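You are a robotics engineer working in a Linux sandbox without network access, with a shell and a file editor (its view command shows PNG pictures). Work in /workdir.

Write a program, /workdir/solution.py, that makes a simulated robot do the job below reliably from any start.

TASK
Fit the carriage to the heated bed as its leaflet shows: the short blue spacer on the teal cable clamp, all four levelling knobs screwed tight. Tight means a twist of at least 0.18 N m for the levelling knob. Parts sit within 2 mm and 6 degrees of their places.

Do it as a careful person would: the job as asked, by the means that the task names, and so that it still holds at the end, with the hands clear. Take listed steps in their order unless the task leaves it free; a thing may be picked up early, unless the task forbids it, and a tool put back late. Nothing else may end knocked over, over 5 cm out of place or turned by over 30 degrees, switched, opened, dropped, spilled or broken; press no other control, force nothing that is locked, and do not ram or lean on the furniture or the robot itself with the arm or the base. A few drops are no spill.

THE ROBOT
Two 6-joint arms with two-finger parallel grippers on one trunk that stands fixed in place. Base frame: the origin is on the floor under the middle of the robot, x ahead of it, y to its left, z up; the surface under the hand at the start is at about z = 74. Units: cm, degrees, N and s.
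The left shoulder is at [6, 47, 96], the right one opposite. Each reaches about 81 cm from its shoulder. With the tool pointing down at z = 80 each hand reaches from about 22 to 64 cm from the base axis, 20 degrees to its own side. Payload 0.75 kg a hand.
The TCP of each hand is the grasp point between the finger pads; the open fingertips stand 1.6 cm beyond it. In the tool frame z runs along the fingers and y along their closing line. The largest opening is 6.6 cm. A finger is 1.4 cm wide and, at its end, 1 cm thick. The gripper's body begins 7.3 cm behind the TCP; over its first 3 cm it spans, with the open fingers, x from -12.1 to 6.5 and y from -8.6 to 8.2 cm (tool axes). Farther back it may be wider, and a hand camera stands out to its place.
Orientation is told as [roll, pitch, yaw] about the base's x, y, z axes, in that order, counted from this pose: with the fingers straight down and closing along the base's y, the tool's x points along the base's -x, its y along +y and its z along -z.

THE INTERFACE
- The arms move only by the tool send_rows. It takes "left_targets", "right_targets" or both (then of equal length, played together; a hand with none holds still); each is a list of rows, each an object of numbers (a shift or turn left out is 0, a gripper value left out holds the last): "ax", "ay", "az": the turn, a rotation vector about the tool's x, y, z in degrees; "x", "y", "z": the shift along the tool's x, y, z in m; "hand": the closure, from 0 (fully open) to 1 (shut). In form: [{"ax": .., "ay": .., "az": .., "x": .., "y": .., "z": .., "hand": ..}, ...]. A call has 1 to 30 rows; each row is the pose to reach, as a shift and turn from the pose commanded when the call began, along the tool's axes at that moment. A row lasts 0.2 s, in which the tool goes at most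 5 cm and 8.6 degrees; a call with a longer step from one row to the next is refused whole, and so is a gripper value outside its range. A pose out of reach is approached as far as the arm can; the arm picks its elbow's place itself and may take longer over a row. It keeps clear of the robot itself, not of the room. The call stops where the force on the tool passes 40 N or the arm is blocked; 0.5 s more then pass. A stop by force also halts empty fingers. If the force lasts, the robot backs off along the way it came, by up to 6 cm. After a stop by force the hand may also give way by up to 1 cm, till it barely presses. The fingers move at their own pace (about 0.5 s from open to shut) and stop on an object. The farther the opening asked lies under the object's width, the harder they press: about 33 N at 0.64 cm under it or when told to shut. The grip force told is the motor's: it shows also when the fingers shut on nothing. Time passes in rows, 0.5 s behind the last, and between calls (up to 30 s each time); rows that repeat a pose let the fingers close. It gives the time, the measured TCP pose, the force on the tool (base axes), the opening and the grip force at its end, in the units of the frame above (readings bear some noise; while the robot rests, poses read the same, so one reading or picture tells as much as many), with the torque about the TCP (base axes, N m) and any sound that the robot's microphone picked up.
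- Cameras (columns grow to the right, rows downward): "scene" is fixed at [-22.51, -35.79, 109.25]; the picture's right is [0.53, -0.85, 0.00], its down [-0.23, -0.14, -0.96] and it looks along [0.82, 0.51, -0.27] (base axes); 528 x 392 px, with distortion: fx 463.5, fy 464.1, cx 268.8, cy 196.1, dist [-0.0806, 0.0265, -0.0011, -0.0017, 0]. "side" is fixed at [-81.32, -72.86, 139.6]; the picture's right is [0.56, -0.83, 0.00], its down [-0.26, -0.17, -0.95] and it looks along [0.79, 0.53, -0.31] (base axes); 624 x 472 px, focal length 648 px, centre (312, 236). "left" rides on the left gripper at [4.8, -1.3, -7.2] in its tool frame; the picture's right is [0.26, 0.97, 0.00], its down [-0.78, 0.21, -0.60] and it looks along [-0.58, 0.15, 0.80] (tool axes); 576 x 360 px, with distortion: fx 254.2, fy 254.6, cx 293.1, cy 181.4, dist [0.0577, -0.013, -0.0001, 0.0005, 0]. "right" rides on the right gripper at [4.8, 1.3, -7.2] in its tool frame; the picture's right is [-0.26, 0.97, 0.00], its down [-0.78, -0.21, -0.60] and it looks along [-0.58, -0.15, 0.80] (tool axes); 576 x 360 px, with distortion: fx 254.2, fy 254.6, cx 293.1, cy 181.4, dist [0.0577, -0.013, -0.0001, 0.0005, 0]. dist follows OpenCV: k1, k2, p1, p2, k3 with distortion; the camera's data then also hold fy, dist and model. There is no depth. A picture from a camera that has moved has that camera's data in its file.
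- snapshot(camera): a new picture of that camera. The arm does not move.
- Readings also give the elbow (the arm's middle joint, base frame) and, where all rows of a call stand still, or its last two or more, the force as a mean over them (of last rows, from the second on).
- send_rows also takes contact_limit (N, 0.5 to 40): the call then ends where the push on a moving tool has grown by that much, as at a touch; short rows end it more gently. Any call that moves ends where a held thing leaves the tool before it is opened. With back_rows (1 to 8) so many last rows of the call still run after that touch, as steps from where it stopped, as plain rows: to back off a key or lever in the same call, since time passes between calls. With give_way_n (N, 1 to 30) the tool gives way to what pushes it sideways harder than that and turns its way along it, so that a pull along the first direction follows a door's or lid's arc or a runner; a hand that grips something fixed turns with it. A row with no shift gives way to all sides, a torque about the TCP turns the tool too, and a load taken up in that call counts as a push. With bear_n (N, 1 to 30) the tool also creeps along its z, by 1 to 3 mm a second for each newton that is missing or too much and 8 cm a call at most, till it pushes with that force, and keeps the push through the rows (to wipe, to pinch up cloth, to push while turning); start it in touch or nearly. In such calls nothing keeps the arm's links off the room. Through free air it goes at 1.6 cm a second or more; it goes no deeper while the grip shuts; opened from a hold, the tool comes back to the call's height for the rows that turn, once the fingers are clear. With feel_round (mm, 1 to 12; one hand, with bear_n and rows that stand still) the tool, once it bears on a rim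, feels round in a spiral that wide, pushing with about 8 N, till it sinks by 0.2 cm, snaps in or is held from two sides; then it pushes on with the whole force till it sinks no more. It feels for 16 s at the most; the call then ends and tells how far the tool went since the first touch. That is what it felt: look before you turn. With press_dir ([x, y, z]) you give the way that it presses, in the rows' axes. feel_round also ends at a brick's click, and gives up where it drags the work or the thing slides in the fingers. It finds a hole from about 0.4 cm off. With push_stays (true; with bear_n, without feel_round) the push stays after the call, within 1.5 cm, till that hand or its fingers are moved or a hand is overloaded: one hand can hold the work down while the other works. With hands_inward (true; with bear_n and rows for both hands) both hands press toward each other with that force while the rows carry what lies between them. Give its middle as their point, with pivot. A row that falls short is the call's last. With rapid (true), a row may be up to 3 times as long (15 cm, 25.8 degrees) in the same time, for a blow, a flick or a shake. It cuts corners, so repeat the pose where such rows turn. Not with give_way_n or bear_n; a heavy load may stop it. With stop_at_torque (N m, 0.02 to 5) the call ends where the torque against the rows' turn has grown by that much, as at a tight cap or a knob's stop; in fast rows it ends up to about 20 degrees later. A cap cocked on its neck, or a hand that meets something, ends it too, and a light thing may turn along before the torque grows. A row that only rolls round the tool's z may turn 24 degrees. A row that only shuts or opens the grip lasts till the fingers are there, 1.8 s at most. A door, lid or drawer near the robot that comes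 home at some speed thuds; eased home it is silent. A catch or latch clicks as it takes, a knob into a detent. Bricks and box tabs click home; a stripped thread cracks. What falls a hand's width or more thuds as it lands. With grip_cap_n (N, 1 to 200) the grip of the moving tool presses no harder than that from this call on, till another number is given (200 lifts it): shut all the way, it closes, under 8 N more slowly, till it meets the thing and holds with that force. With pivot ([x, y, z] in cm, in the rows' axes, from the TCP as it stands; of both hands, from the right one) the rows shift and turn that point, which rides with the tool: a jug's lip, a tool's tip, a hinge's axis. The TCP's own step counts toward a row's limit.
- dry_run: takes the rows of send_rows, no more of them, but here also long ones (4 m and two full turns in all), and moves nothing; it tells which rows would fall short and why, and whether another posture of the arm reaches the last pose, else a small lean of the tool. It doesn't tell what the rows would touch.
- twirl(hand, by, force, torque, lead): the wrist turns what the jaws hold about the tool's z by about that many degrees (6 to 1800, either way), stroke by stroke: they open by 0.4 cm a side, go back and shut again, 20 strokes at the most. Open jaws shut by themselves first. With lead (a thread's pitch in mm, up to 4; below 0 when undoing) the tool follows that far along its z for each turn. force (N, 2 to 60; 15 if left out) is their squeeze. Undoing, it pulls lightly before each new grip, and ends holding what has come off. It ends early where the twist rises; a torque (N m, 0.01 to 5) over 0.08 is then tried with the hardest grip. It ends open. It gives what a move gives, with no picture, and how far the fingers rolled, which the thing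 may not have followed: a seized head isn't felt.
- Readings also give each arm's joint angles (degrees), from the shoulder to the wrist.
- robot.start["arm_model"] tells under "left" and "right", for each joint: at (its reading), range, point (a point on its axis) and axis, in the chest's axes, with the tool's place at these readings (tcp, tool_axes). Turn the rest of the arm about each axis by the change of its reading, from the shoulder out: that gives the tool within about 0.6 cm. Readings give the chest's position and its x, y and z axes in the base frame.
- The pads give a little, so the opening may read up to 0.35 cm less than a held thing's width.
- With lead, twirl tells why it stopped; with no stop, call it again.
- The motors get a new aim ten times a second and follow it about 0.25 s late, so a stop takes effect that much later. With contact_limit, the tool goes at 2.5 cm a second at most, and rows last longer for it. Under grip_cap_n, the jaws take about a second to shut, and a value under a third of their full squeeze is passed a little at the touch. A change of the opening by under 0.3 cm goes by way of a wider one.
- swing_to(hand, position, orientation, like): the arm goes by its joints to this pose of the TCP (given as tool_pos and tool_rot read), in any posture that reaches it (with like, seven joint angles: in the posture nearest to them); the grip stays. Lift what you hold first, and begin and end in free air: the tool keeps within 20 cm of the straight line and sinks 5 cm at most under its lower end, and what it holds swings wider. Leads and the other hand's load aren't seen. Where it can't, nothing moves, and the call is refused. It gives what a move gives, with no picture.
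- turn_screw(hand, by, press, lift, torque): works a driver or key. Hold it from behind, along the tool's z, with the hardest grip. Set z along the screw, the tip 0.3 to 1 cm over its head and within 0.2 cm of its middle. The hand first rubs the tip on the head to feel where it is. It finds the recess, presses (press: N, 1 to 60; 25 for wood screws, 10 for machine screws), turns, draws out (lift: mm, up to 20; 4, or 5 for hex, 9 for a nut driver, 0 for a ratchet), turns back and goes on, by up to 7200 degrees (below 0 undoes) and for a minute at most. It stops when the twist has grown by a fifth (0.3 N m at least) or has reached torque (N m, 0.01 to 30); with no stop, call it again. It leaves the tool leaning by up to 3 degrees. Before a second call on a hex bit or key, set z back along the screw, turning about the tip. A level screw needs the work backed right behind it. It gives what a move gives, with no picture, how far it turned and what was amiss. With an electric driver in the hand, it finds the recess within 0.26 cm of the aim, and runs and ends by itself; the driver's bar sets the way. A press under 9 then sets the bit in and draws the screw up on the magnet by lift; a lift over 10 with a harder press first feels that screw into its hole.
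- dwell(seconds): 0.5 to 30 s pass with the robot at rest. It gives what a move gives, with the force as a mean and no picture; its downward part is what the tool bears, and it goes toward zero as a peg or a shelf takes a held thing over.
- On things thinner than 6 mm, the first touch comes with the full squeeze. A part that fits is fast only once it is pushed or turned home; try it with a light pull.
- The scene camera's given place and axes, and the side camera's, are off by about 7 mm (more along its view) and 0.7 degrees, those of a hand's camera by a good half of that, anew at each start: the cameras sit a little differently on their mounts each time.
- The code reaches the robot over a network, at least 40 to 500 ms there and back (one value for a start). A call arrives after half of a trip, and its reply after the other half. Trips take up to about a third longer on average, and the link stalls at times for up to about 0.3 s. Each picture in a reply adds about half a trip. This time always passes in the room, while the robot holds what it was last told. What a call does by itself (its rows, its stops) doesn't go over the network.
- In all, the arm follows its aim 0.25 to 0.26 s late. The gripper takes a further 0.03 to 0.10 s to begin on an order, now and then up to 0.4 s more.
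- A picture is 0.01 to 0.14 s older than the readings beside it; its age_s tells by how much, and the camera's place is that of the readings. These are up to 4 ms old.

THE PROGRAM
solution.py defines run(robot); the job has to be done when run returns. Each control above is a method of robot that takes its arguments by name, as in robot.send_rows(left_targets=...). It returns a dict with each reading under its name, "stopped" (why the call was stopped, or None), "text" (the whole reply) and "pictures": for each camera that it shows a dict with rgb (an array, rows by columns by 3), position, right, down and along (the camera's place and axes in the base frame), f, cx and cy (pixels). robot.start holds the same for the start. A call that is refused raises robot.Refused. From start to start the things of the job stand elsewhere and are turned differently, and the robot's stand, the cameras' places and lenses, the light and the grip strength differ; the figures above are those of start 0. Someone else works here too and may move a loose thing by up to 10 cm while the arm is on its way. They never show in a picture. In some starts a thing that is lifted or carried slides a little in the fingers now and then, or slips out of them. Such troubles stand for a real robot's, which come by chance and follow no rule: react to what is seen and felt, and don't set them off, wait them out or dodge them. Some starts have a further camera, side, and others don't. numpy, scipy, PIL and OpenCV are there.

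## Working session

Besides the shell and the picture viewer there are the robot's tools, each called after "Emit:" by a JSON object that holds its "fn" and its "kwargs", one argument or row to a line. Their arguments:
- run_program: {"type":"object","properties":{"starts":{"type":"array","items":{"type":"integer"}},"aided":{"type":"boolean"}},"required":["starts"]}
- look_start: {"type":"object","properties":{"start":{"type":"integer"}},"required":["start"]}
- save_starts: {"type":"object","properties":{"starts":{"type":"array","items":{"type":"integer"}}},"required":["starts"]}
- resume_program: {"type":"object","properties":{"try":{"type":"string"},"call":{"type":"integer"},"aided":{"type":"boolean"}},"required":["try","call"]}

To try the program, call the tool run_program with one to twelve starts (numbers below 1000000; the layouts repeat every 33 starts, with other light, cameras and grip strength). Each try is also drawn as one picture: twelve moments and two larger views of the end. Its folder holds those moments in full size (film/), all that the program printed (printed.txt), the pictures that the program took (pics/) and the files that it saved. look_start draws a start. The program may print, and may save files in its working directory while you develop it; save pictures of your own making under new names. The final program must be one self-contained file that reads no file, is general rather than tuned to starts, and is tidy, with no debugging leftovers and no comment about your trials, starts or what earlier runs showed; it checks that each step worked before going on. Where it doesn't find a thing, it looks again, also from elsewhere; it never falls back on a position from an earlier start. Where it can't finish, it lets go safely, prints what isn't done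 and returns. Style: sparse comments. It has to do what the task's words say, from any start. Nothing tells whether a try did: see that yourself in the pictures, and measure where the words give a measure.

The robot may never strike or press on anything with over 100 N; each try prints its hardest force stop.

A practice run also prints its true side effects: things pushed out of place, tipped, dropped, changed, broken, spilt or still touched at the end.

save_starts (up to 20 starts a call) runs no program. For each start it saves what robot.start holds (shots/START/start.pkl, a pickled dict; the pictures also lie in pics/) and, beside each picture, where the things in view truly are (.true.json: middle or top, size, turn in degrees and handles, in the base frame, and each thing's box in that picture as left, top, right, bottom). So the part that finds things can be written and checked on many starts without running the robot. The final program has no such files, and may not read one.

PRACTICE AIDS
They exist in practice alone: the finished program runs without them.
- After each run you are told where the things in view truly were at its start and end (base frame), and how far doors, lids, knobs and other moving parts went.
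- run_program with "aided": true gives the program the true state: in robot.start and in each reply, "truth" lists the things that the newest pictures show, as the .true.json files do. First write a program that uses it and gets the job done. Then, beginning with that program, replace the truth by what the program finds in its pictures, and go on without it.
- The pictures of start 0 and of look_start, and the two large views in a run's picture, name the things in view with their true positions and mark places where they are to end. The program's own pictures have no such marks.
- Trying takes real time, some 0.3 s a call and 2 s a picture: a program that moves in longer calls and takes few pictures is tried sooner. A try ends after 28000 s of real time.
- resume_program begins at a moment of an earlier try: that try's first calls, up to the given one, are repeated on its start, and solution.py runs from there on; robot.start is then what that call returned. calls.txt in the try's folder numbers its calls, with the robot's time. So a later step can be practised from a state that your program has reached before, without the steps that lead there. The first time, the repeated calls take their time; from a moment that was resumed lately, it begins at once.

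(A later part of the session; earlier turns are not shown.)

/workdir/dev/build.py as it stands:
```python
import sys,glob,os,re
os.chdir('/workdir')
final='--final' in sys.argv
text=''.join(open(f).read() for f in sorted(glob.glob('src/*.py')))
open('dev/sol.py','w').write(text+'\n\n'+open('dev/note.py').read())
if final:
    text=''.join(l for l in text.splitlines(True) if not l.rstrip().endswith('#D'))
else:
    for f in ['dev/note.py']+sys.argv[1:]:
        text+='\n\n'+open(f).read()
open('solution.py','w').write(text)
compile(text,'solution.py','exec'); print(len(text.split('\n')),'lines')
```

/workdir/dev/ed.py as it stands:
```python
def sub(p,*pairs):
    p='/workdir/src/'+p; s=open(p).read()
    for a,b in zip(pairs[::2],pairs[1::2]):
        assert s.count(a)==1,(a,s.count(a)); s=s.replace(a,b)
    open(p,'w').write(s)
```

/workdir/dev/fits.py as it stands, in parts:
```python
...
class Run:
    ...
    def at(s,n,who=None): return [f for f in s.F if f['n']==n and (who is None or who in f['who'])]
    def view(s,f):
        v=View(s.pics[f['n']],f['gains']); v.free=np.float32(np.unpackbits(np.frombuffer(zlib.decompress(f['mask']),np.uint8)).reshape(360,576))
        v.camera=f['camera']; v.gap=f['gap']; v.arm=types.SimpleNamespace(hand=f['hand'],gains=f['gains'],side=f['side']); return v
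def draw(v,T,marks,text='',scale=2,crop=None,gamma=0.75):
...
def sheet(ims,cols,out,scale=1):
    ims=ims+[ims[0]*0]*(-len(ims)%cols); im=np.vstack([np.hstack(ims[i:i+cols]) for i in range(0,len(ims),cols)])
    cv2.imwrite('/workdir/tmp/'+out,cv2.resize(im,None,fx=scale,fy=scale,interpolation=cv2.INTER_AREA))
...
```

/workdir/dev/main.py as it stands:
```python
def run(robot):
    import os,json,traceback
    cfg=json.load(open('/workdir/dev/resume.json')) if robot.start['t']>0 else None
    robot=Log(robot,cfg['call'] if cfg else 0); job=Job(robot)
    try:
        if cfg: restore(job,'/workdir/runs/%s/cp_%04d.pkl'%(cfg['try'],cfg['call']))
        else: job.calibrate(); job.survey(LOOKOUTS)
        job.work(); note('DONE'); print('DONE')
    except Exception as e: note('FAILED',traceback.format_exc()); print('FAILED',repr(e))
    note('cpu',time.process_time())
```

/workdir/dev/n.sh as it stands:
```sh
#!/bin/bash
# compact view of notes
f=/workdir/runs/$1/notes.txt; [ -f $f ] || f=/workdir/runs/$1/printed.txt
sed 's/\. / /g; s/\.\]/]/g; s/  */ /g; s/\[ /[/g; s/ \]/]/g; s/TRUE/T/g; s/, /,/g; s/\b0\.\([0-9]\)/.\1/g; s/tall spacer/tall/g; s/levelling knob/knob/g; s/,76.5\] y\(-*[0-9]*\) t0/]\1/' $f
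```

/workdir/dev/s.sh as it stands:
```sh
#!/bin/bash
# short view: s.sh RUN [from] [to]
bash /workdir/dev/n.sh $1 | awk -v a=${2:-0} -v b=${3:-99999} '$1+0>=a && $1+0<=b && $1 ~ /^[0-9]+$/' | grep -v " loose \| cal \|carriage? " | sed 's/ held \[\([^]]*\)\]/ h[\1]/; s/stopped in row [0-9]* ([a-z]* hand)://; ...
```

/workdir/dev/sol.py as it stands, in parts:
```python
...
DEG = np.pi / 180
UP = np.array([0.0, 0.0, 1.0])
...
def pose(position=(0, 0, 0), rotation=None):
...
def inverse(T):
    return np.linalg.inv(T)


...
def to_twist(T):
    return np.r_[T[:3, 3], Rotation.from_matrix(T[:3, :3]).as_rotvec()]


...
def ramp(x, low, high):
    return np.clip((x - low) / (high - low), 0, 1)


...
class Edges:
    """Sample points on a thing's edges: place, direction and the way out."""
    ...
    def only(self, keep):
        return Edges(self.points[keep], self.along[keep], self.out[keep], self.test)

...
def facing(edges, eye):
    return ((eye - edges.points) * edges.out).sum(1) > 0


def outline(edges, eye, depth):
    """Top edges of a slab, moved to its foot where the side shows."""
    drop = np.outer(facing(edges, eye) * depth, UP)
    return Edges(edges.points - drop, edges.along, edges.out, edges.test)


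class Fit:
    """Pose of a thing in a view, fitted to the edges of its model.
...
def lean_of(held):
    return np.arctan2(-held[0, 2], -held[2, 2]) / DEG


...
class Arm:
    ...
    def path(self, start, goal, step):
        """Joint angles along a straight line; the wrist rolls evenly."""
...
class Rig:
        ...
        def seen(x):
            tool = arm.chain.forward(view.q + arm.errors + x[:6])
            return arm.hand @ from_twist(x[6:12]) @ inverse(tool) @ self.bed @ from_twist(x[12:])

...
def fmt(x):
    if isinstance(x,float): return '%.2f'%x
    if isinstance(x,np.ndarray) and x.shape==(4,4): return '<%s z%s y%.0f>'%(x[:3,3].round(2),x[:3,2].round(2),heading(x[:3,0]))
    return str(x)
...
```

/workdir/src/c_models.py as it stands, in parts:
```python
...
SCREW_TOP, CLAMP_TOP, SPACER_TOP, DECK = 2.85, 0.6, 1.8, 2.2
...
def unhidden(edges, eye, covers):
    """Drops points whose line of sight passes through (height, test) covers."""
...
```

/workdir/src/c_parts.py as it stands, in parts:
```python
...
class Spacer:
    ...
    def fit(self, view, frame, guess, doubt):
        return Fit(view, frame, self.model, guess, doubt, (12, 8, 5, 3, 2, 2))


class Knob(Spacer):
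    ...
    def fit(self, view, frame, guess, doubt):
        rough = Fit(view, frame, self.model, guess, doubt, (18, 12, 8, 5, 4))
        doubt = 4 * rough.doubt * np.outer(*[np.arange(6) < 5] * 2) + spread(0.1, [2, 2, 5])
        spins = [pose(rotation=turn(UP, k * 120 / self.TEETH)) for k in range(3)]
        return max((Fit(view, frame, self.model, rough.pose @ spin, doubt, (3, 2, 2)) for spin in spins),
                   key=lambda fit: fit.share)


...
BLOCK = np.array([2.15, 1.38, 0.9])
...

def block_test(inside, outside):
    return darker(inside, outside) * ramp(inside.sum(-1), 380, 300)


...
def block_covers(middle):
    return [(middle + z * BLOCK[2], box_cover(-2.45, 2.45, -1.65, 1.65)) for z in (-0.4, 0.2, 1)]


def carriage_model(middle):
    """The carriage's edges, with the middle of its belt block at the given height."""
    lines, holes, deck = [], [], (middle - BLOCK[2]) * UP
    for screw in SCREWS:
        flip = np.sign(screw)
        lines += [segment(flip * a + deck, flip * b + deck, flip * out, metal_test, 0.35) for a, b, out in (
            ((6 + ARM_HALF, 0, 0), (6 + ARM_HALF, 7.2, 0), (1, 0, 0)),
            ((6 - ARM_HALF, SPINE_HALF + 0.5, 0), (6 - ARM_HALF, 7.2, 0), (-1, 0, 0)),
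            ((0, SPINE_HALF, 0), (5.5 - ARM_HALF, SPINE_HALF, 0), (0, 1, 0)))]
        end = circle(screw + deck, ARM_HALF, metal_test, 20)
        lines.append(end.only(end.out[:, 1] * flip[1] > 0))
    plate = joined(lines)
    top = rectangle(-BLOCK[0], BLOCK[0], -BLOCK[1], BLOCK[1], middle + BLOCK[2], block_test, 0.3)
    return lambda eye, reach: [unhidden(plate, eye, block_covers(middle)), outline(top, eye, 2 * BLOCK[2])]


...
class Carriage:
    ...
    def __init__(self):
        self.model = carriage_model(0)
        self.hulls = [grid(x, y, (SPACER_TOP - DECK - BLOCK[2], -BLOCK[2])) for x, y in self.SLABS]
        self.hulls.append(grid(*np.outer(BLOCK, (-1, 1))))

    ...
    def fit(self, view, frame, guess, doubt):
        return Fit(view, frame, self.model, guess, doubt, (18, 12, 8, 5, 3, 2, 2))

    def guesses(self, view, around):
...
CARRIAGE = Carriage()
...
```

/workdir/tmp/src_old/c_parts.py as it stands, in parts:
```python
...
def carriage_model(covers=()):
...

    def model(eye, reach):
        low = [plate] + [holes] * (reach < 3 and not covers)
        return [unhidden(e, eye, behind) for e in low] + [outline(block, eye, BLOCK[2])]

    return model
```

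View /workdir/tmp/fits.png

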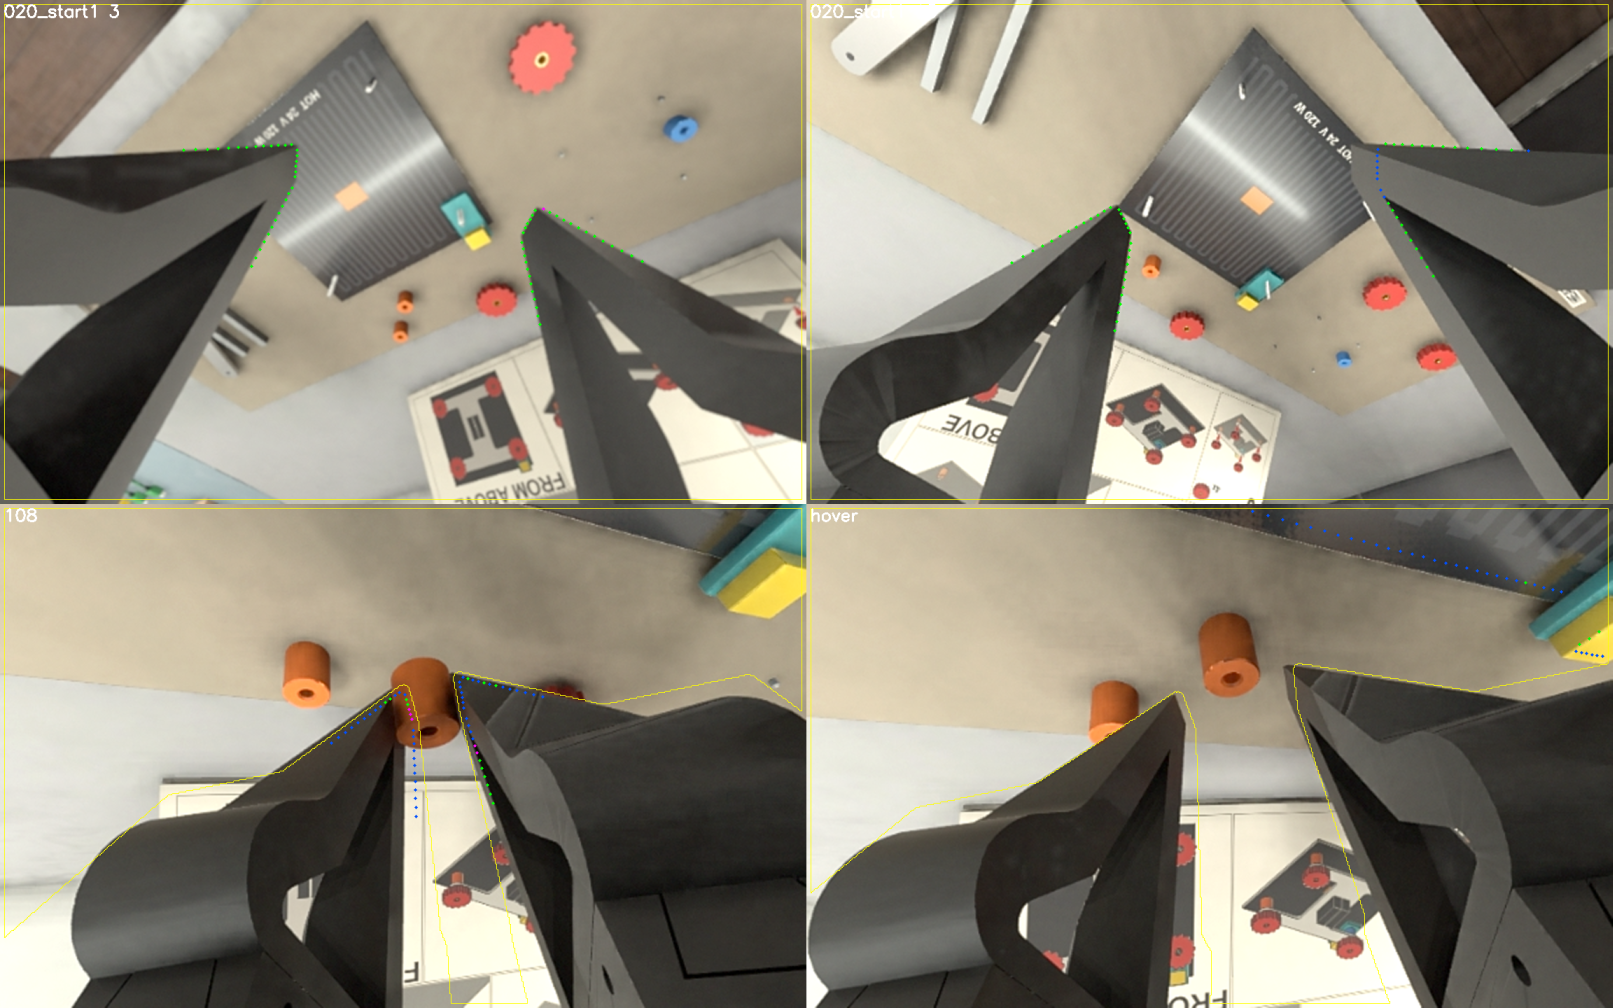

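```bash
cd /workdir && python3 - <<'E'
import sys; sys.path.insert(0,'/workdir/dev')
from fits import *
ims=[]
R=Run('020_start2')
for n in (255,259,263,271):
    fs=[f for f in R.at(n) if 'carri' in f['name']]
    if not fs: print('none',n); continue
    f=max(fs,key=lambda f:f['share']); print(n,f['who'][:3],fmt(f['pose']),lean_of(f['pose']))
    ims.append(draw(R.view(f),f['frame']@f['pose'],f['marks'],'%d %d %.2f'%(n,f['hits'],f['share'])))
sheet(ims,2,'fits.png',.75)
E
W=260 bash dev/s.sh 020_start2 245 300
```

```text
none 255
259 ['fit', 'refit_held', 'snap'] <[0.48 0.17 1.74] z[-0.59 -0.02 -0.8 ] y89> 36.48244649414564
263 ['fit', 'refit_held', 'snap'] <[0.58 0.   1.27] z[-0.57  0.01 -0.82] y90> 34.94587605057795
271 ['fit', 'refit_held', 'snap'] <[0.59 0.01 1.22] z[-0.59  0.   -0.81] y90> 36.06545263176617
 245 573 confirm True short spacer [.03 .01 .01] 1.37 35 .56 T [57.6,8.0]6 T [51.9,.8,76.5]
 245 573 CHECKPOINT carriage
 251 590 inspect carriage <[54.47 -25.48 76.98] z[-0 -.1 .99] y104> [.99] T [53.5,-25.4,76.8] y14 t6
 251 590 plan carriage 18.79 right <[.39 0 1.3] z[-.57 -0 -.82] y90>
 254 596 hover carriage [-.21 -.12 -.03] 119 .84 lean 35.00 right
 255 601 at [.21 .08 .13] F[-1.8,-.5,1.9] T[-.17,.03,-.17] gap6.16 
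 256 606 at [-.08 .05 -.04] F[-.7,.2,2.0] T[-.17,.05,-.16] gap6.16 
 259 610 picked <[.47 0 1.34] z[-.58 0 -.82] y90> <[.48 .17 1.74] z[-.59 -.02 -.8] y89> 60 .53 F[-.2,-1.2,-7.4] T[.11,-.19,.09] gap4.37 
 259 610 destination 13.15 <[0 0 3.1] z[0 0 1] y180> 0
 263 620 offset [-.04 -.24 .1] .25 [.19 .05 .01 .16] h[.58 0 1.27] 34.95 83 .81 bed 40 .78 F [4.4 3.2 2.3] T [51.4,1.1,79.4] y89 t1 T [51.9,.8]-91
 265 624 sight first 37 .67
 265 624 offset [-.08 -.23 .14] .28 [.27 .11 .02 .18] h[.58 .01 1.27] 34.93 81 .79 bed 42 .75 F [-6.2 -6.7 .7] T [51.4,1.1,79.4] y89 t1 T [51.9,.8]-91
 267 628 offset [-.04 -.05 .29] .09 [.3 .28 .28 .31] h[.58 .01 1.28] 34.91 80 .78 bed 53 .79 F [-.8 -.8 1.6] T [51.5,1.3,79.6] T [51.9,.8]-91
 269 631 offset [.07 .1 -.03] .12 [-.06 -.02 .01 -.03] h[.59 .01 1.26] 35.44 80 .78 bed 46 .79 F [3 .1 8.9] T [51.6,1.5,79.2] T [51.9,.9]-91
 270 640 STOPPED F[-.4,-.7,3.2] T[.02,-.13,-.06] gap4.37 ['the right tool went since the first touch: [-.08,-.6,-1.09]',' it sank and bears again,or is held from two sides; the commande']
 271 640 sight first 20 .43
 271 640 offset [.71 -.54 -1.08] .96 [-1.12 -1.07 -1.04 -1.09] h[.59 .01 1.22] 36.07 80 .78 bed 47 .80 F [-.4 -.7 3.2] T [51.5,.9,78.2] T [51.9,.9]-91
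 274 646 sight first 33 .53
 274 646 offset [-.95 -.29 1.28] 1.13 [1.27 1.44 1.29 1.13] h[.72 .38 .69] 35.57 73 .74 bed 57 .72 F [2.6 3.2 2.5] T [50.9,1.5,80.2] T [51.8,.8]-91
 276 650 offset [.47 .45 .14] .85 [.08 -.03 .19 .3] h[.58 .02 1.22] 35.88 81 .79 bed 53 .96 F [-4 -3.8 3.4] T [52.0,1.8,79.4] y88 t1 T [51.8,.8]-91
 278 653 offset [.06 .01 .64] .07 [.59 .67 .69 .62] h[.58 .02 1.22] 35.87 82 .80 bed 58 .83 F [4.5 3.5 1.8] T [51.5,1.4,79.9] T [51.8,.8]-91
 280 657 offset [.19 .09 -.04] .29 [-.07 -.02 -0 -.05] h[.59 .01 1.21] 36.25 81 .79 bed 47 .80 F [-3.6 -6.8 10.1] T [51.7,1.5,79.2] T [51.9,.8]-91
 282 675 reset [-.01 .01 -.01 .03 .05 -.12] F[.9,-1.0,7.7] T[-.24,.13,.13] gap4.38 
 283 675 offset [.14 -.33 -.03] .58 [-.07 -.02 .01 -.04] h[.56 .02 1.1] 37.25 83 .81 bed 45 .83 F [.9 -1 7.7] T [51.6,1.1,79.2] T [51.9,.9]-91
 286 681 offset [-.13 -.24 -.04] .31 [-.08 -.03 .01 -.04] h[.55 .01 1.1] 36.58 81 .79 bed 48 .72 F [-3.1 -6 11.1] T [51.4,1.2,79.2] T [51.9,.9]-91
 288 685 offset [-.01 -.39 -.15] .43 [-.17 -.14 -.13 -.17] h[.53 .01 1.11] 35.80 82 .81 bed 45 .80 F [-4.2 -7 9.2] T [51.5,1.0,79.1] T [51.9,.9]-91
 290 688 sight first 48 .68
 290 688 TROUBLE the bed isn't to be seen
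 300 711 confirm False carriage [.18 .01 .06] 1.46 29 .15 T [53.2,-25.5,76.8] y12 t6 T [51.9,.9]-91
```

View /workdir/tmp/fits.png

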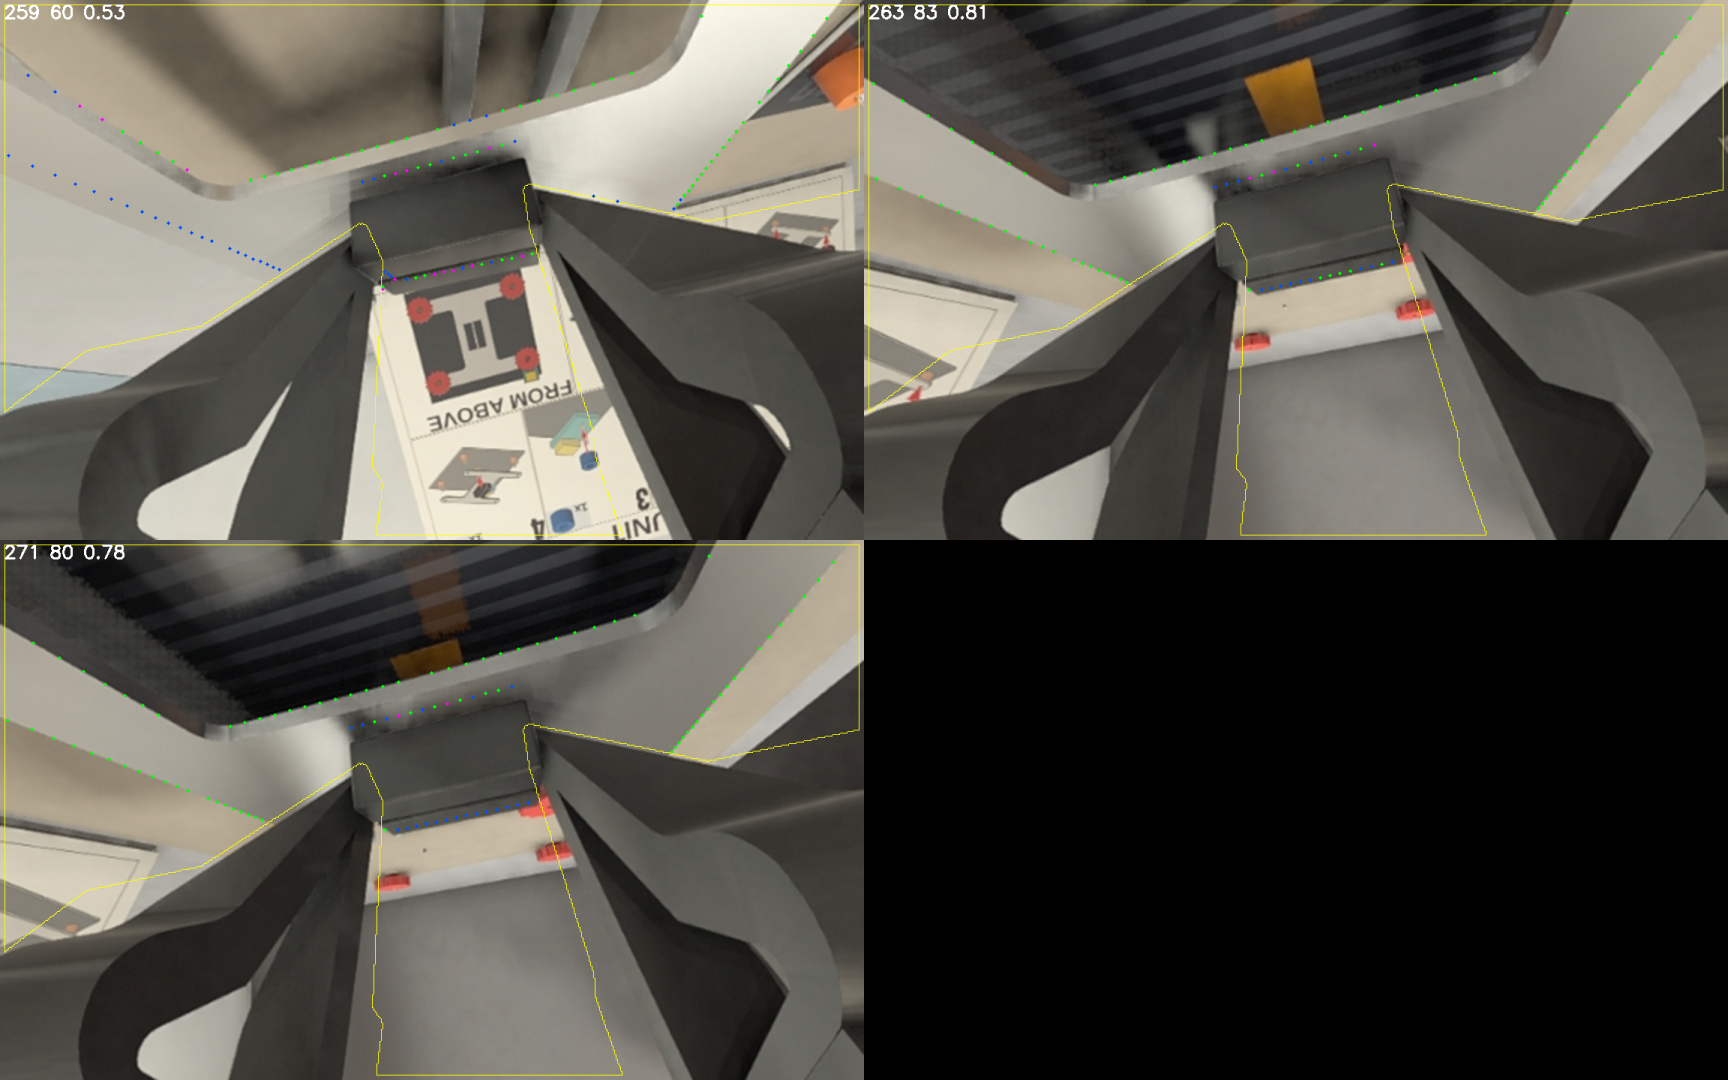

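```bash
cd /workdir && python3 - <<'E'
import sys; sys.path.insert(0,'dev')
from ed import sub
sub('c_parts.py','''def carriage_model(middle):
    """The carriage's edges, with the middle of its belt block at the given height."""
    lines, holes, deck = [], [], (middle - BLOCK[2]) * UP
''','''def carriage_model(middle, drop=0.0):
    """The carriage's edges, with the middle of its belt block at the given height.

    A side that shows has two edges; wide searches expect the one `drop` below the top.
    """
    lines, deck = [], (middle - BLOCK[2]) * UP
''','''    return lambda eye, reach: [unhidden(plate, eye, block_covers(middle)), outline(top, eye, 2 * BLOCK[2])]
''','''
    def model(eye, reach):
        feet = outline(plate.only(facing(plate, eye)), eye, DECK - SPACER_TOP)
        edges = [outline(plate, eye, drop)] if reach > 3 else [plate, feet]
        return [unhidden(e, eye, block_covers(middle)) for e in edges] + [outline(top, eye, 2 * BLOCK[2])]

    return model
''','''        self.model = carriage_model(0)
''','''        self.models = [carriage_model(0, drop) for drop in (0, DECK - SPACER_TOP)]
''','''        return Fit(view, frame, self.model, guess, doubt, (18, 12, 8, 5, 3, 2, 2))
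''','''        fits = [Fit(view, frame, model, guess, doubt, (18, 12, 8, 5, 3, 2, 2)) for model in self.models]
        return max(fits, key=lambda fit: fit.hits)
''')
E
python3 dev/build.py dev/main.py; cat > tmp/regc.py <<'E'
import sys; sys.path.insert(0,'/workdir/dev')
from fits import *
ims=[]
for name in ['020_start%d'%k for k in (0,1,2,10,25)]:
    R=Run(name); seen=set()
    for f in R.F:
        if 'carri' in f['name'] and f['n'] not in seen and 'notice_carriage' not in f['who']:
            seen.add(f['n']); v=R.view(f)
            gs=[Fit(v,f['frame'],m,f['guess'],f['doubt'],f['reaches']) for m in CARRIAGE.models]; g=max(gs,key=lambda g:g.hits)
            print(name,f['n'],f['who'][1],f['hits'],'%.2f'%f['share'],'->',[(x.hits,round(x.share,2)) for x in gs],to_twist(inverse(f['pose'])@g.pose)*np.r_[1,1,1,[1/DEG]*3], g.pose[:3,3] if 'refit_held' in f['who'] else '')
            if (name[9:],f['n']) in eval(sys.argv[1]): ims.append(draw(v,f['frame']@g.pose,g.marks,'%s %d'%(name,f['n'])))
sheet(ims,2,'fits.png',.7)
E
python3 tmp/regc.py "[('2',263),('2',271),('0',186),('0',184)]"
```

```text
1891 lines
020_start0 173 inspect 197 0.99 -> [(41, 0.15), (41, 0.15)] [-0.7  -0.63  0.06  0.45 -7.12 -3.81] 
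020_start0 176 pick 172 0.99 -> [(189, 0.88), (191, 0.89)] [-0.    0.    0.   -0.03 -0.01  0.01] 
020_start0 180 refit_held 112 0.97 -> [(112, 0.86), (112, 0.86)] [ 0.  0. -0. -0.  0.  0.] [0.35 0.01 1.21]
020_start0 182 refit_held 118 0.99 -> [(129, 0.95), (129, 0.95)] [-0.    0.   -0.   -0.02 -0.04  0.03] [-0.07 -0.01  1.78]
020_start0 184 refit_held 118 0.99 -> [(129, 0.95), (129, 0.95)] [-0.    0.   -0.   -0.04 -0.02 -0.  ] [-0.07 -0.01  1.79]
020_start0 186 refit_held 117 0.98 -> [(125, 0.92), (125, 0.92)] [-0.    0.   -0.   -0.02 -0.01  0.01] [-0.07 -0.01  1.79]
020_start0 188 refit_held 118 0.99 -> [(128, 0.94), (127, 0.93)] [-0.    0.   -0.   -0.02 -0.01 -0.  ] [-0.06 -0.01  1.79]
020_start0 190 refit_held 119 0.98 -> [(135, 0.97), (135, 0.97)] [ 0.    0.   -0.   -0.01  0.02 -0.  ] [-0.07 -0.01  1.68]
020_start0 194 shows 176 0.98 -> [(187, 0.84), (188, 0.84)] [ 0.   -0.    0.   -0.01  0.02  0.  ] 
020_start1 258 inspect 260 0.99 -> [(46, 0.16), (46, 0.16)] [-0.61 -0.72 -0.27 -0.53 -8.16 -4.5 ] 
020_start1 262 pick 154 0.99 -> [(177, 0.96), (177, 0.96)] [ 0.   -0.   -0.    0.    0.01  0.01] 
020_start1 268 refit_held 112 0.97 -> [(115, 0.9), (115, 0.9)] [ 0.    0.    0.   -0.    0.01 -0.  ] [ 0.18 -0.1   1.58]
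020_start1 272 refit_held 113 0.97 -> [(123, 0.95), (123, 0.96)] [ 0.    0.   -0.   -0.    0.01  0.  ] [ 0.18 -0.1   1.58]
020_start1 274 refit_held 113 0.97 -> [(124, 0.96), (124, 0.96)] [ 0.    0.    0.   -0.01  0.   -0.  ] [ 0.18 -0.1   1.57]
020_start1 276 refit_held 113 0.98 -> [(123, 0.96), (123, 0.96)] [ 0.   -0.    0.    0.02  0.03  0.01] [ 0.18 -0.1   1.58]
020_start1 278 refit_held 113 0.98 -> [(124, 0.97), (124, 0.97)] [ 0.    0.    0.   -0.01  0.   -0.  ] [ 0.18 -0.09  1.58]
020_start1 280 refit_held 113 0.97 -> [(124, 0.96), (124, 0.96)] [-0. -0. -0. -0. -0.  0.] [ 0.18 -0.1   1.58]
020_start1 282 refit_held 114 0.99 -> [(124, 0.97), (125, 0.98)] [-0.   -0.   -0.    0.   -0.03  0.  ] [ 0.17 -0.1   1.58]
020_start1 286 shows 179 0.98 -> [(203, 0.9), (203, 0.9)] [-0.    0.   -0.    0.01 -0.01  0.02] 
020_start2 251 inspect 199 0.99 -> [(34, 0.12), (40, 0.15)] [ -0.76  -0.6    0.11 -15.5   -3.67  -2.38] 
020_start2 254 pick 119 0.84 -> [(124, 0.67), (144, 0.75)] [-0.   -0.33 -0.    0.09  0.   -0.03] 
020_start2 259 refit_held 44 0.42 -> [(47, 0.34), (80, 0.57)] [ 0.3  -0.32 -0.02  0.73  1.71  0.75] [0.19 0.04 1.45]
020_start2 261 refit_held 85 0.82 -> [(87, 0.64), (97, 0.68)] [ 0.   -0.49 -0.    0.08 -0.01  0.03] [0.18 0.01 1.56]
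020_start2 263 refit_held 83 0.81 -> [(83, 0.61), (76, 0.51)] [ 0. -0. -0.  0.  0.  0.] [0.58 0.   1.27]
020_start2 265 refit_held 81 0.79 -> [(81, 0.6), (75, 0.5)] [ 0. -0.  0. -0. -0.  0.] [0.58 0.01 1.27]
020_start2 267 refit_held 80 0.78 -> [(80, 0.59), (76, 0.51)] [ 0.  0.  0. -0.  0. -0.] [0.58 0.01 1.28]
020_start2 269 refit_held 80 0.78 -> [(80, 0.59), (76, 0.51)] [-0. -0. -0. -0. -0.  0.] [0.59 0.01 1.26]
020_start2 271 refit_held 80 0.78 -> [(80, 0.59), (77, 0.52)] [ 0.  0.  0.  0.  0. -0.] [0.59 0.01 1.22]
020_start2 274 refit_held 73 0.74 -> [(75, 0.57), (61, 0.44)] [-0.   -0.   -0.   -0.02 -0.    0.02] [0.72 0.37 0.69]
020_start2 276 refit_held 81 0.79 -> [(81, 0.6), (74, 0.5)] [-0. -0. -0. -0. -0.  0.] [0.58 0.02 1.22]
020_start2 278 refit_held 82 0.80 -> [(83, 0.61), (74, 0.5)] [-0.  0.  0.  0. -0.  0.] [0.58 0.02 1.22]
020_start2 280 refit_held 81 0.79 -> [(81, 0.6), (73, 0.49)] [-0. -0. -0. -0. -0.  0.] [0.59 0.01 1.21]
020_start2 283 refit_held 83 0.81 -> [(83, 0.62), (101, 0.7)] [-0.   -0.55 -0.    0.08 -0.04  0.02] [0.13 0.01 1.43]
020_start2 286 refit_held 81 0.79 -> [(81, 0.6), (72, 0.49)] [0. 0. 0. 0. 0. 0.] [0.55 0.01 1.1 ]
020_start2 288 refit_held 82 0.81 -> [(82, 0.62), (73, 0.5)] [-0. -0. -0. -0. -0.  0.] [0.53 0.01 1.11]
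020_start2 290 refit_held 83 0.82 -> [(83, 0.63), (75, 0.51)] [ 0.  0.  0.  0.  0. -0.] [0.52 0.01 1.1 ]
020_start2 300 shows 29 0.15 -> [(30, 0.11), (29, 0.11)] [ 0.03  0.01  0.01 -0.35 -0.1   0.4 ] 
020_start2 302 shows 31 0.16 -> [(31, 0.12), (34, 0.13)] [ 0.01 -0.01 -0.    0.31 -0.2  -0.06] 
020_start2 304 shows 16 0.09 -> [(15, 0.06), (13, 0.05)] [ 0.04  0.01  0.01 -0.08  0.28 -0.26] 
020_start2 306 shows 68 0.30 -> [(94, 0.3), (95, 0.3)] [ 0.18 -0.02 -0.06 -0.15  1.44 -0.15] 
020_start2 311 inspect 200 1.00 -> [(40, 0.16), (42, 0.16)] [-0.63 -0.27 -0.01 -6.75 -4.26  1.2 ] 
020_start2 321 inspect 198 0.99 -> [(41, 0.16), (39, 0.15)] [-0.37 -0.6   0.09 -4.29 -5.23  0.98] 
020_start2 331 inspect 199 0.99 -> [(40, 0.16), (43, 0.17)] [-0.48 -0.45  0.07 -4.24 -4.88  1.3 ] 
020_start2 341 inspect 198 0.99 -> [(53, 0.2), (40, 0.16)] [-0.35 -0.63  0.25 23.12 -4.37  1.26] 
020_start2 351 inspect 198 0.99 -> [(38, 0.15), (35, 0.14)] [-0.53 -0.37 -0.22 -7.43 -3.65  0.45] 
020_start25 256 inspect 222 1.00 -> [(50, 0.16), (50, 0.16)] [-0.43 -0.25 -0.   11.2   2.51 -1.29] 
020_start25 259 pick 172 0.99 -> [(202, 0.96), (202, 0.96)] [-0.    0.   -0.   -0.01 -0.03  0.02] 
020_start25 263 refit_held 118 1.00 -> [(118, 0.89), (118, 0.89)] [ 0.   -0.   -0.    0.01  0.02 -0.  ] [0.55 0.03 1.12]
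020_start25 266 refit_held 118 1.00 -> [(126, 0.95), (126, 0.95)] [-0.   -0.   -0.    0.02 -0.02  0.  ] [0.54 0.02 1.12]
020_start25 268 refit_held 118 1.00 -> [(119, 0.89), (119, 0.89)] [ 0.   -0.   -0.    0.01  0.01 -0.  ] [0.54 0.02 1.12]
020_start25 270 refit_held 118 1.00 -> [(119, 0.89), (119, 0.89)] [ 0.   -0.   -0.    0.01  0.01 -0.  ] [0.54 0.02 1.12]
020_start25 272 refit_held 118 1.00 -> [(128, 0.96), (128, 0.96)] [-0.   -0.   -0.    0.02 -0.01  0.  ] [0.54 0.02 1.12]
020_start25 274 refit_held 118 1.00 -> [(121, 0.91), (120, 0.9)] [-0.   -0.   -0.    0.01 -0.01  0.01] [0.54 0.02 1.12]
020_start25 278 shows 170 0.99 -> [(195, 0.95), (195, 0.95)] [ 0.   -0.   -0.    0.04  0.04 -0.02] 
```

```bash
cd /workdir && python3 tmp/regc.py "[('2',254),('2',259),('2',261),('2',283)]" >/dev/null
```

```text
(no output)
```

View /workdir/tmp/fits.png

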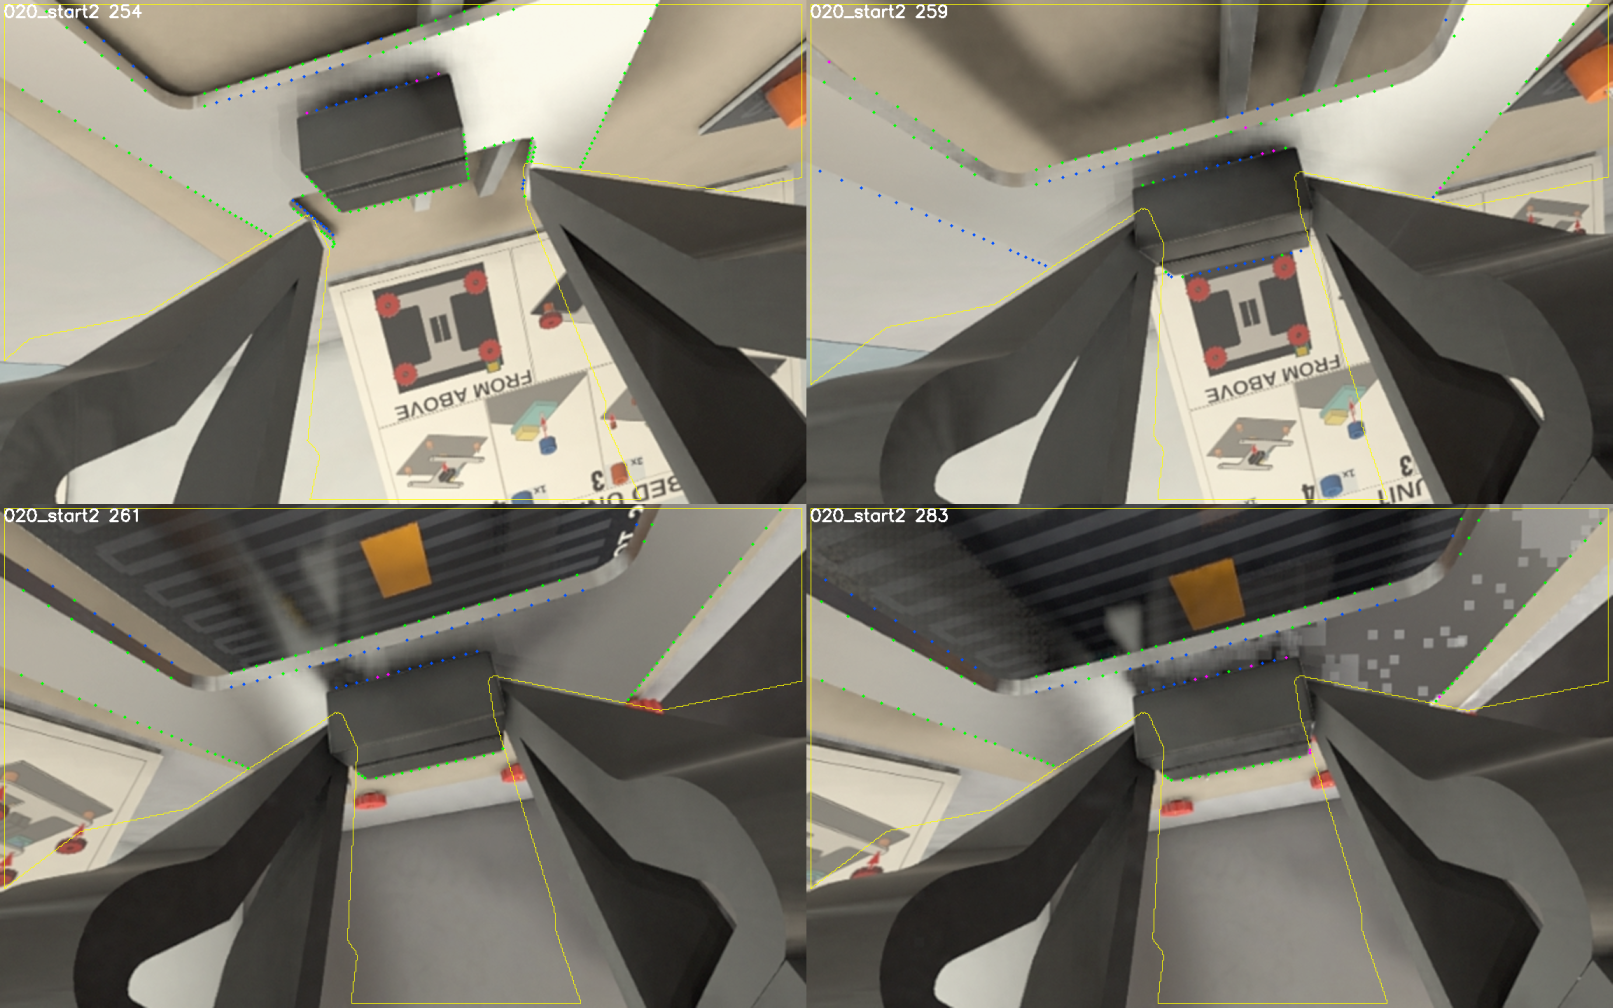

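```bash
cd /workdir && python3 - <<'E'
import sys; sys.path.insert(0,'dev')
from ed import sub
sub('c_parts.py','''        feet = outline(plate.only(facing(plate, eye)), eye, DECK - SPACER_TOP)
        edges = [outline(plate, eye, drop)] if reach > 3 else [plate, feet]
        return [unhidden(e, eye, block_covers(middle)) for e in edges] + [outline(top, eye, 2 * BLOCK[2])]
''','''        edges = [outline(plate, eye, drop)]
        if reach <= 3:
            near = plate.only(facing(plate, eye))
            edges = [outline(plate, eye, DECK - SPACER_TOP), Edges(near.points, near.along, near.out, side_test)]
        return [unhidden(e, eye, block_covers(middle)) for e in edges] + [top.only(~facing(top, eye))]
''','''def block_test(''','''def side_test(inside, outside):
    return ramp(inside.sum(-1), 100, 160)


def block_test(''')
E
python3 dev/build.py dev/main.py; sed -i "s/ and 'notice_carriage' not in f\['who'\]/ and f['who'][1] not in ('inspect',) and 'notice_carriage' not in f['who']/" tmp/regc.py; python3 tmp/regc.py "[('2',263)]" | cut -c1-150 | awk 'NR%2==0 || /start2 /'
```

```text
1897 lines
020_start0 180 refit_held 112 0.97 -> [(112, 0.86), (112, 0.86)] [ 0.  0. -0. -0.  0.  0.] [0.35 0.01 1.21]
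020_start0 184 refit_held 118 0.99 -> [(129, 0.95), (129, 0.95)] [-0.    0.   -0.   -0.04 -0.02 -0.  ] [-0.07 -0.01  1.79]
020_start0 188 refit_held 118 0.99 -> [(128, 0.94), (127, 0.93)] [-0.    0.   -0.   -0.02 -0.01 -0.  ] [-0.06 -0.01  1.79]
020_start0 194 shows 176 0.98 -> [(189, 0.84), (190, 0.84)] [ 0.   -0.    0.   -0.02  0.02 -0.  ] 
020_start1 268 refit_held 112 0.97 -> [(101, 0.89), (101, 0.89)] [ 0. -0.  0. -0.  0. -0.] [ 0.18 -0.1   1.58]
020_start1 274 refit_held 113 0.97 -> [(110, 0.96), (110, 0.96)] [ 0.    0.   -0.   -0.02  0.01 -0.01] [ 0.18 -0.1   1.58]
020_start1 278 refit_held 113 0.98 -> [(110, 0.96), (109, 0.96)] [ 0.    0.    0.   -0.02  0.01 -0.01] [ 0.18 -0.09  1.58]
020_start1 282 refit_held 114 0.99 -> [(124, 0.97), (125, 0.98)] [-0.   -0.   -0.    0.   -0.03  0.  ] [ 0.17 -0.1   1.58]
020_start2 254 pick 119 0.84 -> [(155, 0.87), (155, 0.87)] [-0.   -0.33 -0.    0.08  0.01 -0.01] 
020_start2 259 refit_held 44 0.42 -> [(46, 0.37), (79, 0.64)] [ 0.3  -0.29  0.02  0.3   2.    0.38] [0.2  0.04 1.4 ]
020_start2 261 refit_held 85 0.82 -> [(80, 0.65), (118, 0.91)] [-0.   -0.49 -0.    0.1  -0.02  0.02] [0.18 0.01 1.56]
020_start2 263 refit_held 83 0.81 -> [(77, 0.64), (93, 0.69)] [-0.24 -0.38  0.04  1.48 -1.14  1.56] [ 0.24 -0.23  1.45]
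020_start2 265 refit_held 81 0.79 -> [(77, 0.63), (92, 0.68)] [-0.25 -0.38  0.04  1.48 -1.19  1.57] [ 0.24 -0.24  1.45]
020_start2 267 refit_held 80 0.78 -> [(75, 0.61), (95, 0.7)] [-0.26 -0.38  0.05  1.44 -1.26  1.61] [ 0.24 -0.25  1.45]
020_start2 269 refit_held 80 0.78 -> [(76, 0.62), (94, 0.7)] [-0.26 -0.38  0.05  1.46 -1.19  1.62] [ 0.25 -0.24  1.44]
020_start2 271 refit_held 80 0.78 -> [(74, 0.61), (93, 0.69)] [-0.27 -0.39  0.06  1.44 -1.22  1.66] [ 0.24 -0.26  1.4 ]
020_start2 274 refit_held 73 0.74 -> [(71, 0.61), (70, 0.56)] [-0.   -0.   -0.   -0.04 -0.    0.04] [0.72 0.37 0.69]
020_start2 276 refit_held 81 0.79 -> [(74, 0.61), (96, 0.72)] [-0.3  -0.38  0.06  1.44 -1.38  1.83] [ 0.24 -0.28  1.4 ]
020_start2 278 refit_held 82 0.80 -> [(75, 0.61), (95, 0.71)] [-0.29 -0.39  0.05  1.44 -1.37  1.81] [ 0.24 -0.28  1.41]
020_start2 280 refit_held 81 0.79 -> [(75, 0.62), (93, 0.69)] [-0.28 -0.39  0.05  1.47 -1.26  1.71] [ 0.24 -0.26  1.4 ]
020_start2 283 refit_held 83 0.81 -> [(76, 0.63), (118, 0.9)] [-0.   -0.55 -0.    0.09 -0.05  0.03] [0.13 0.01 1.44]
020_start2 286 refit_held 81 0.79 -> [(75, 0.62), (94, 0.7)] [-0.27 -0.41  0.05  1.43 -1.19  1.7 ] [ 0.19 -0.26  1.3 ]
020_start2 288 refit_held 82 0.81 -> [(75, 0.64), (95, 0.72)] [-0.28 -0.4   0.05  1.47 -1.28  1.78] [ 0.18 -0.27  1.3 ]
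020_start2 290 refit_held 83 0.82 -> [(74, 0.63), (95, 0.71)] [-0.28 -0.39  0.05  1.47 -1.29  1.75] [ 0.18 -0.27  1.29]
020_start2 300 shows 29 0.15 -> [(63, 0.25), (51, 0.21)] [-0.14  0.47  0.02  0.2   2.46 -1.01] 
020_start2 302 shows 31 0.16 -> [(49, 0.2), (63, 0.26)] [ 0.07  0.22  0.13 -0.68 -0.85  0.2 ] 
020_start2 304 shows 16 0.09 -> [(35, 0.14), (44, 0.2)] [ 0.15 -0.24  0.13  1.45 -0.24  1.13] 
020_start2 306 shows 68 0.30 -> [(118, 0.4), (136, 0.47)] [ 0.84 -0.03 -0.13  0.05  5.52 -0.66] 
020_start25 259 pick 172 0.99 -> [(187, 0.95), (187, 0.95)] [-0.   -0.   -0.    0.01 -0.02  0.01] 
020_start25 266 refit_held 118 1.00 -> [(112, 0.94), (112, 0.94)] [-0.   -0.   -0.    0.02 -0.01  0.01] [0.54 0.02 1.12]
020_start25 270 refit_held 118 1.00 -> [(105, 0.88), (105, 0.88)] [ 0.   -0.   -0.    0.02  0.01 -0.  ] [0.54 0.02 1.12]
020_start25 274 refit_held 118 1.00 -> [(107, 0.9), (107, 0.9)] [-0.   -0.   -0.    0.02 -0.    0.01] [0.54 0.02 1.12]
```

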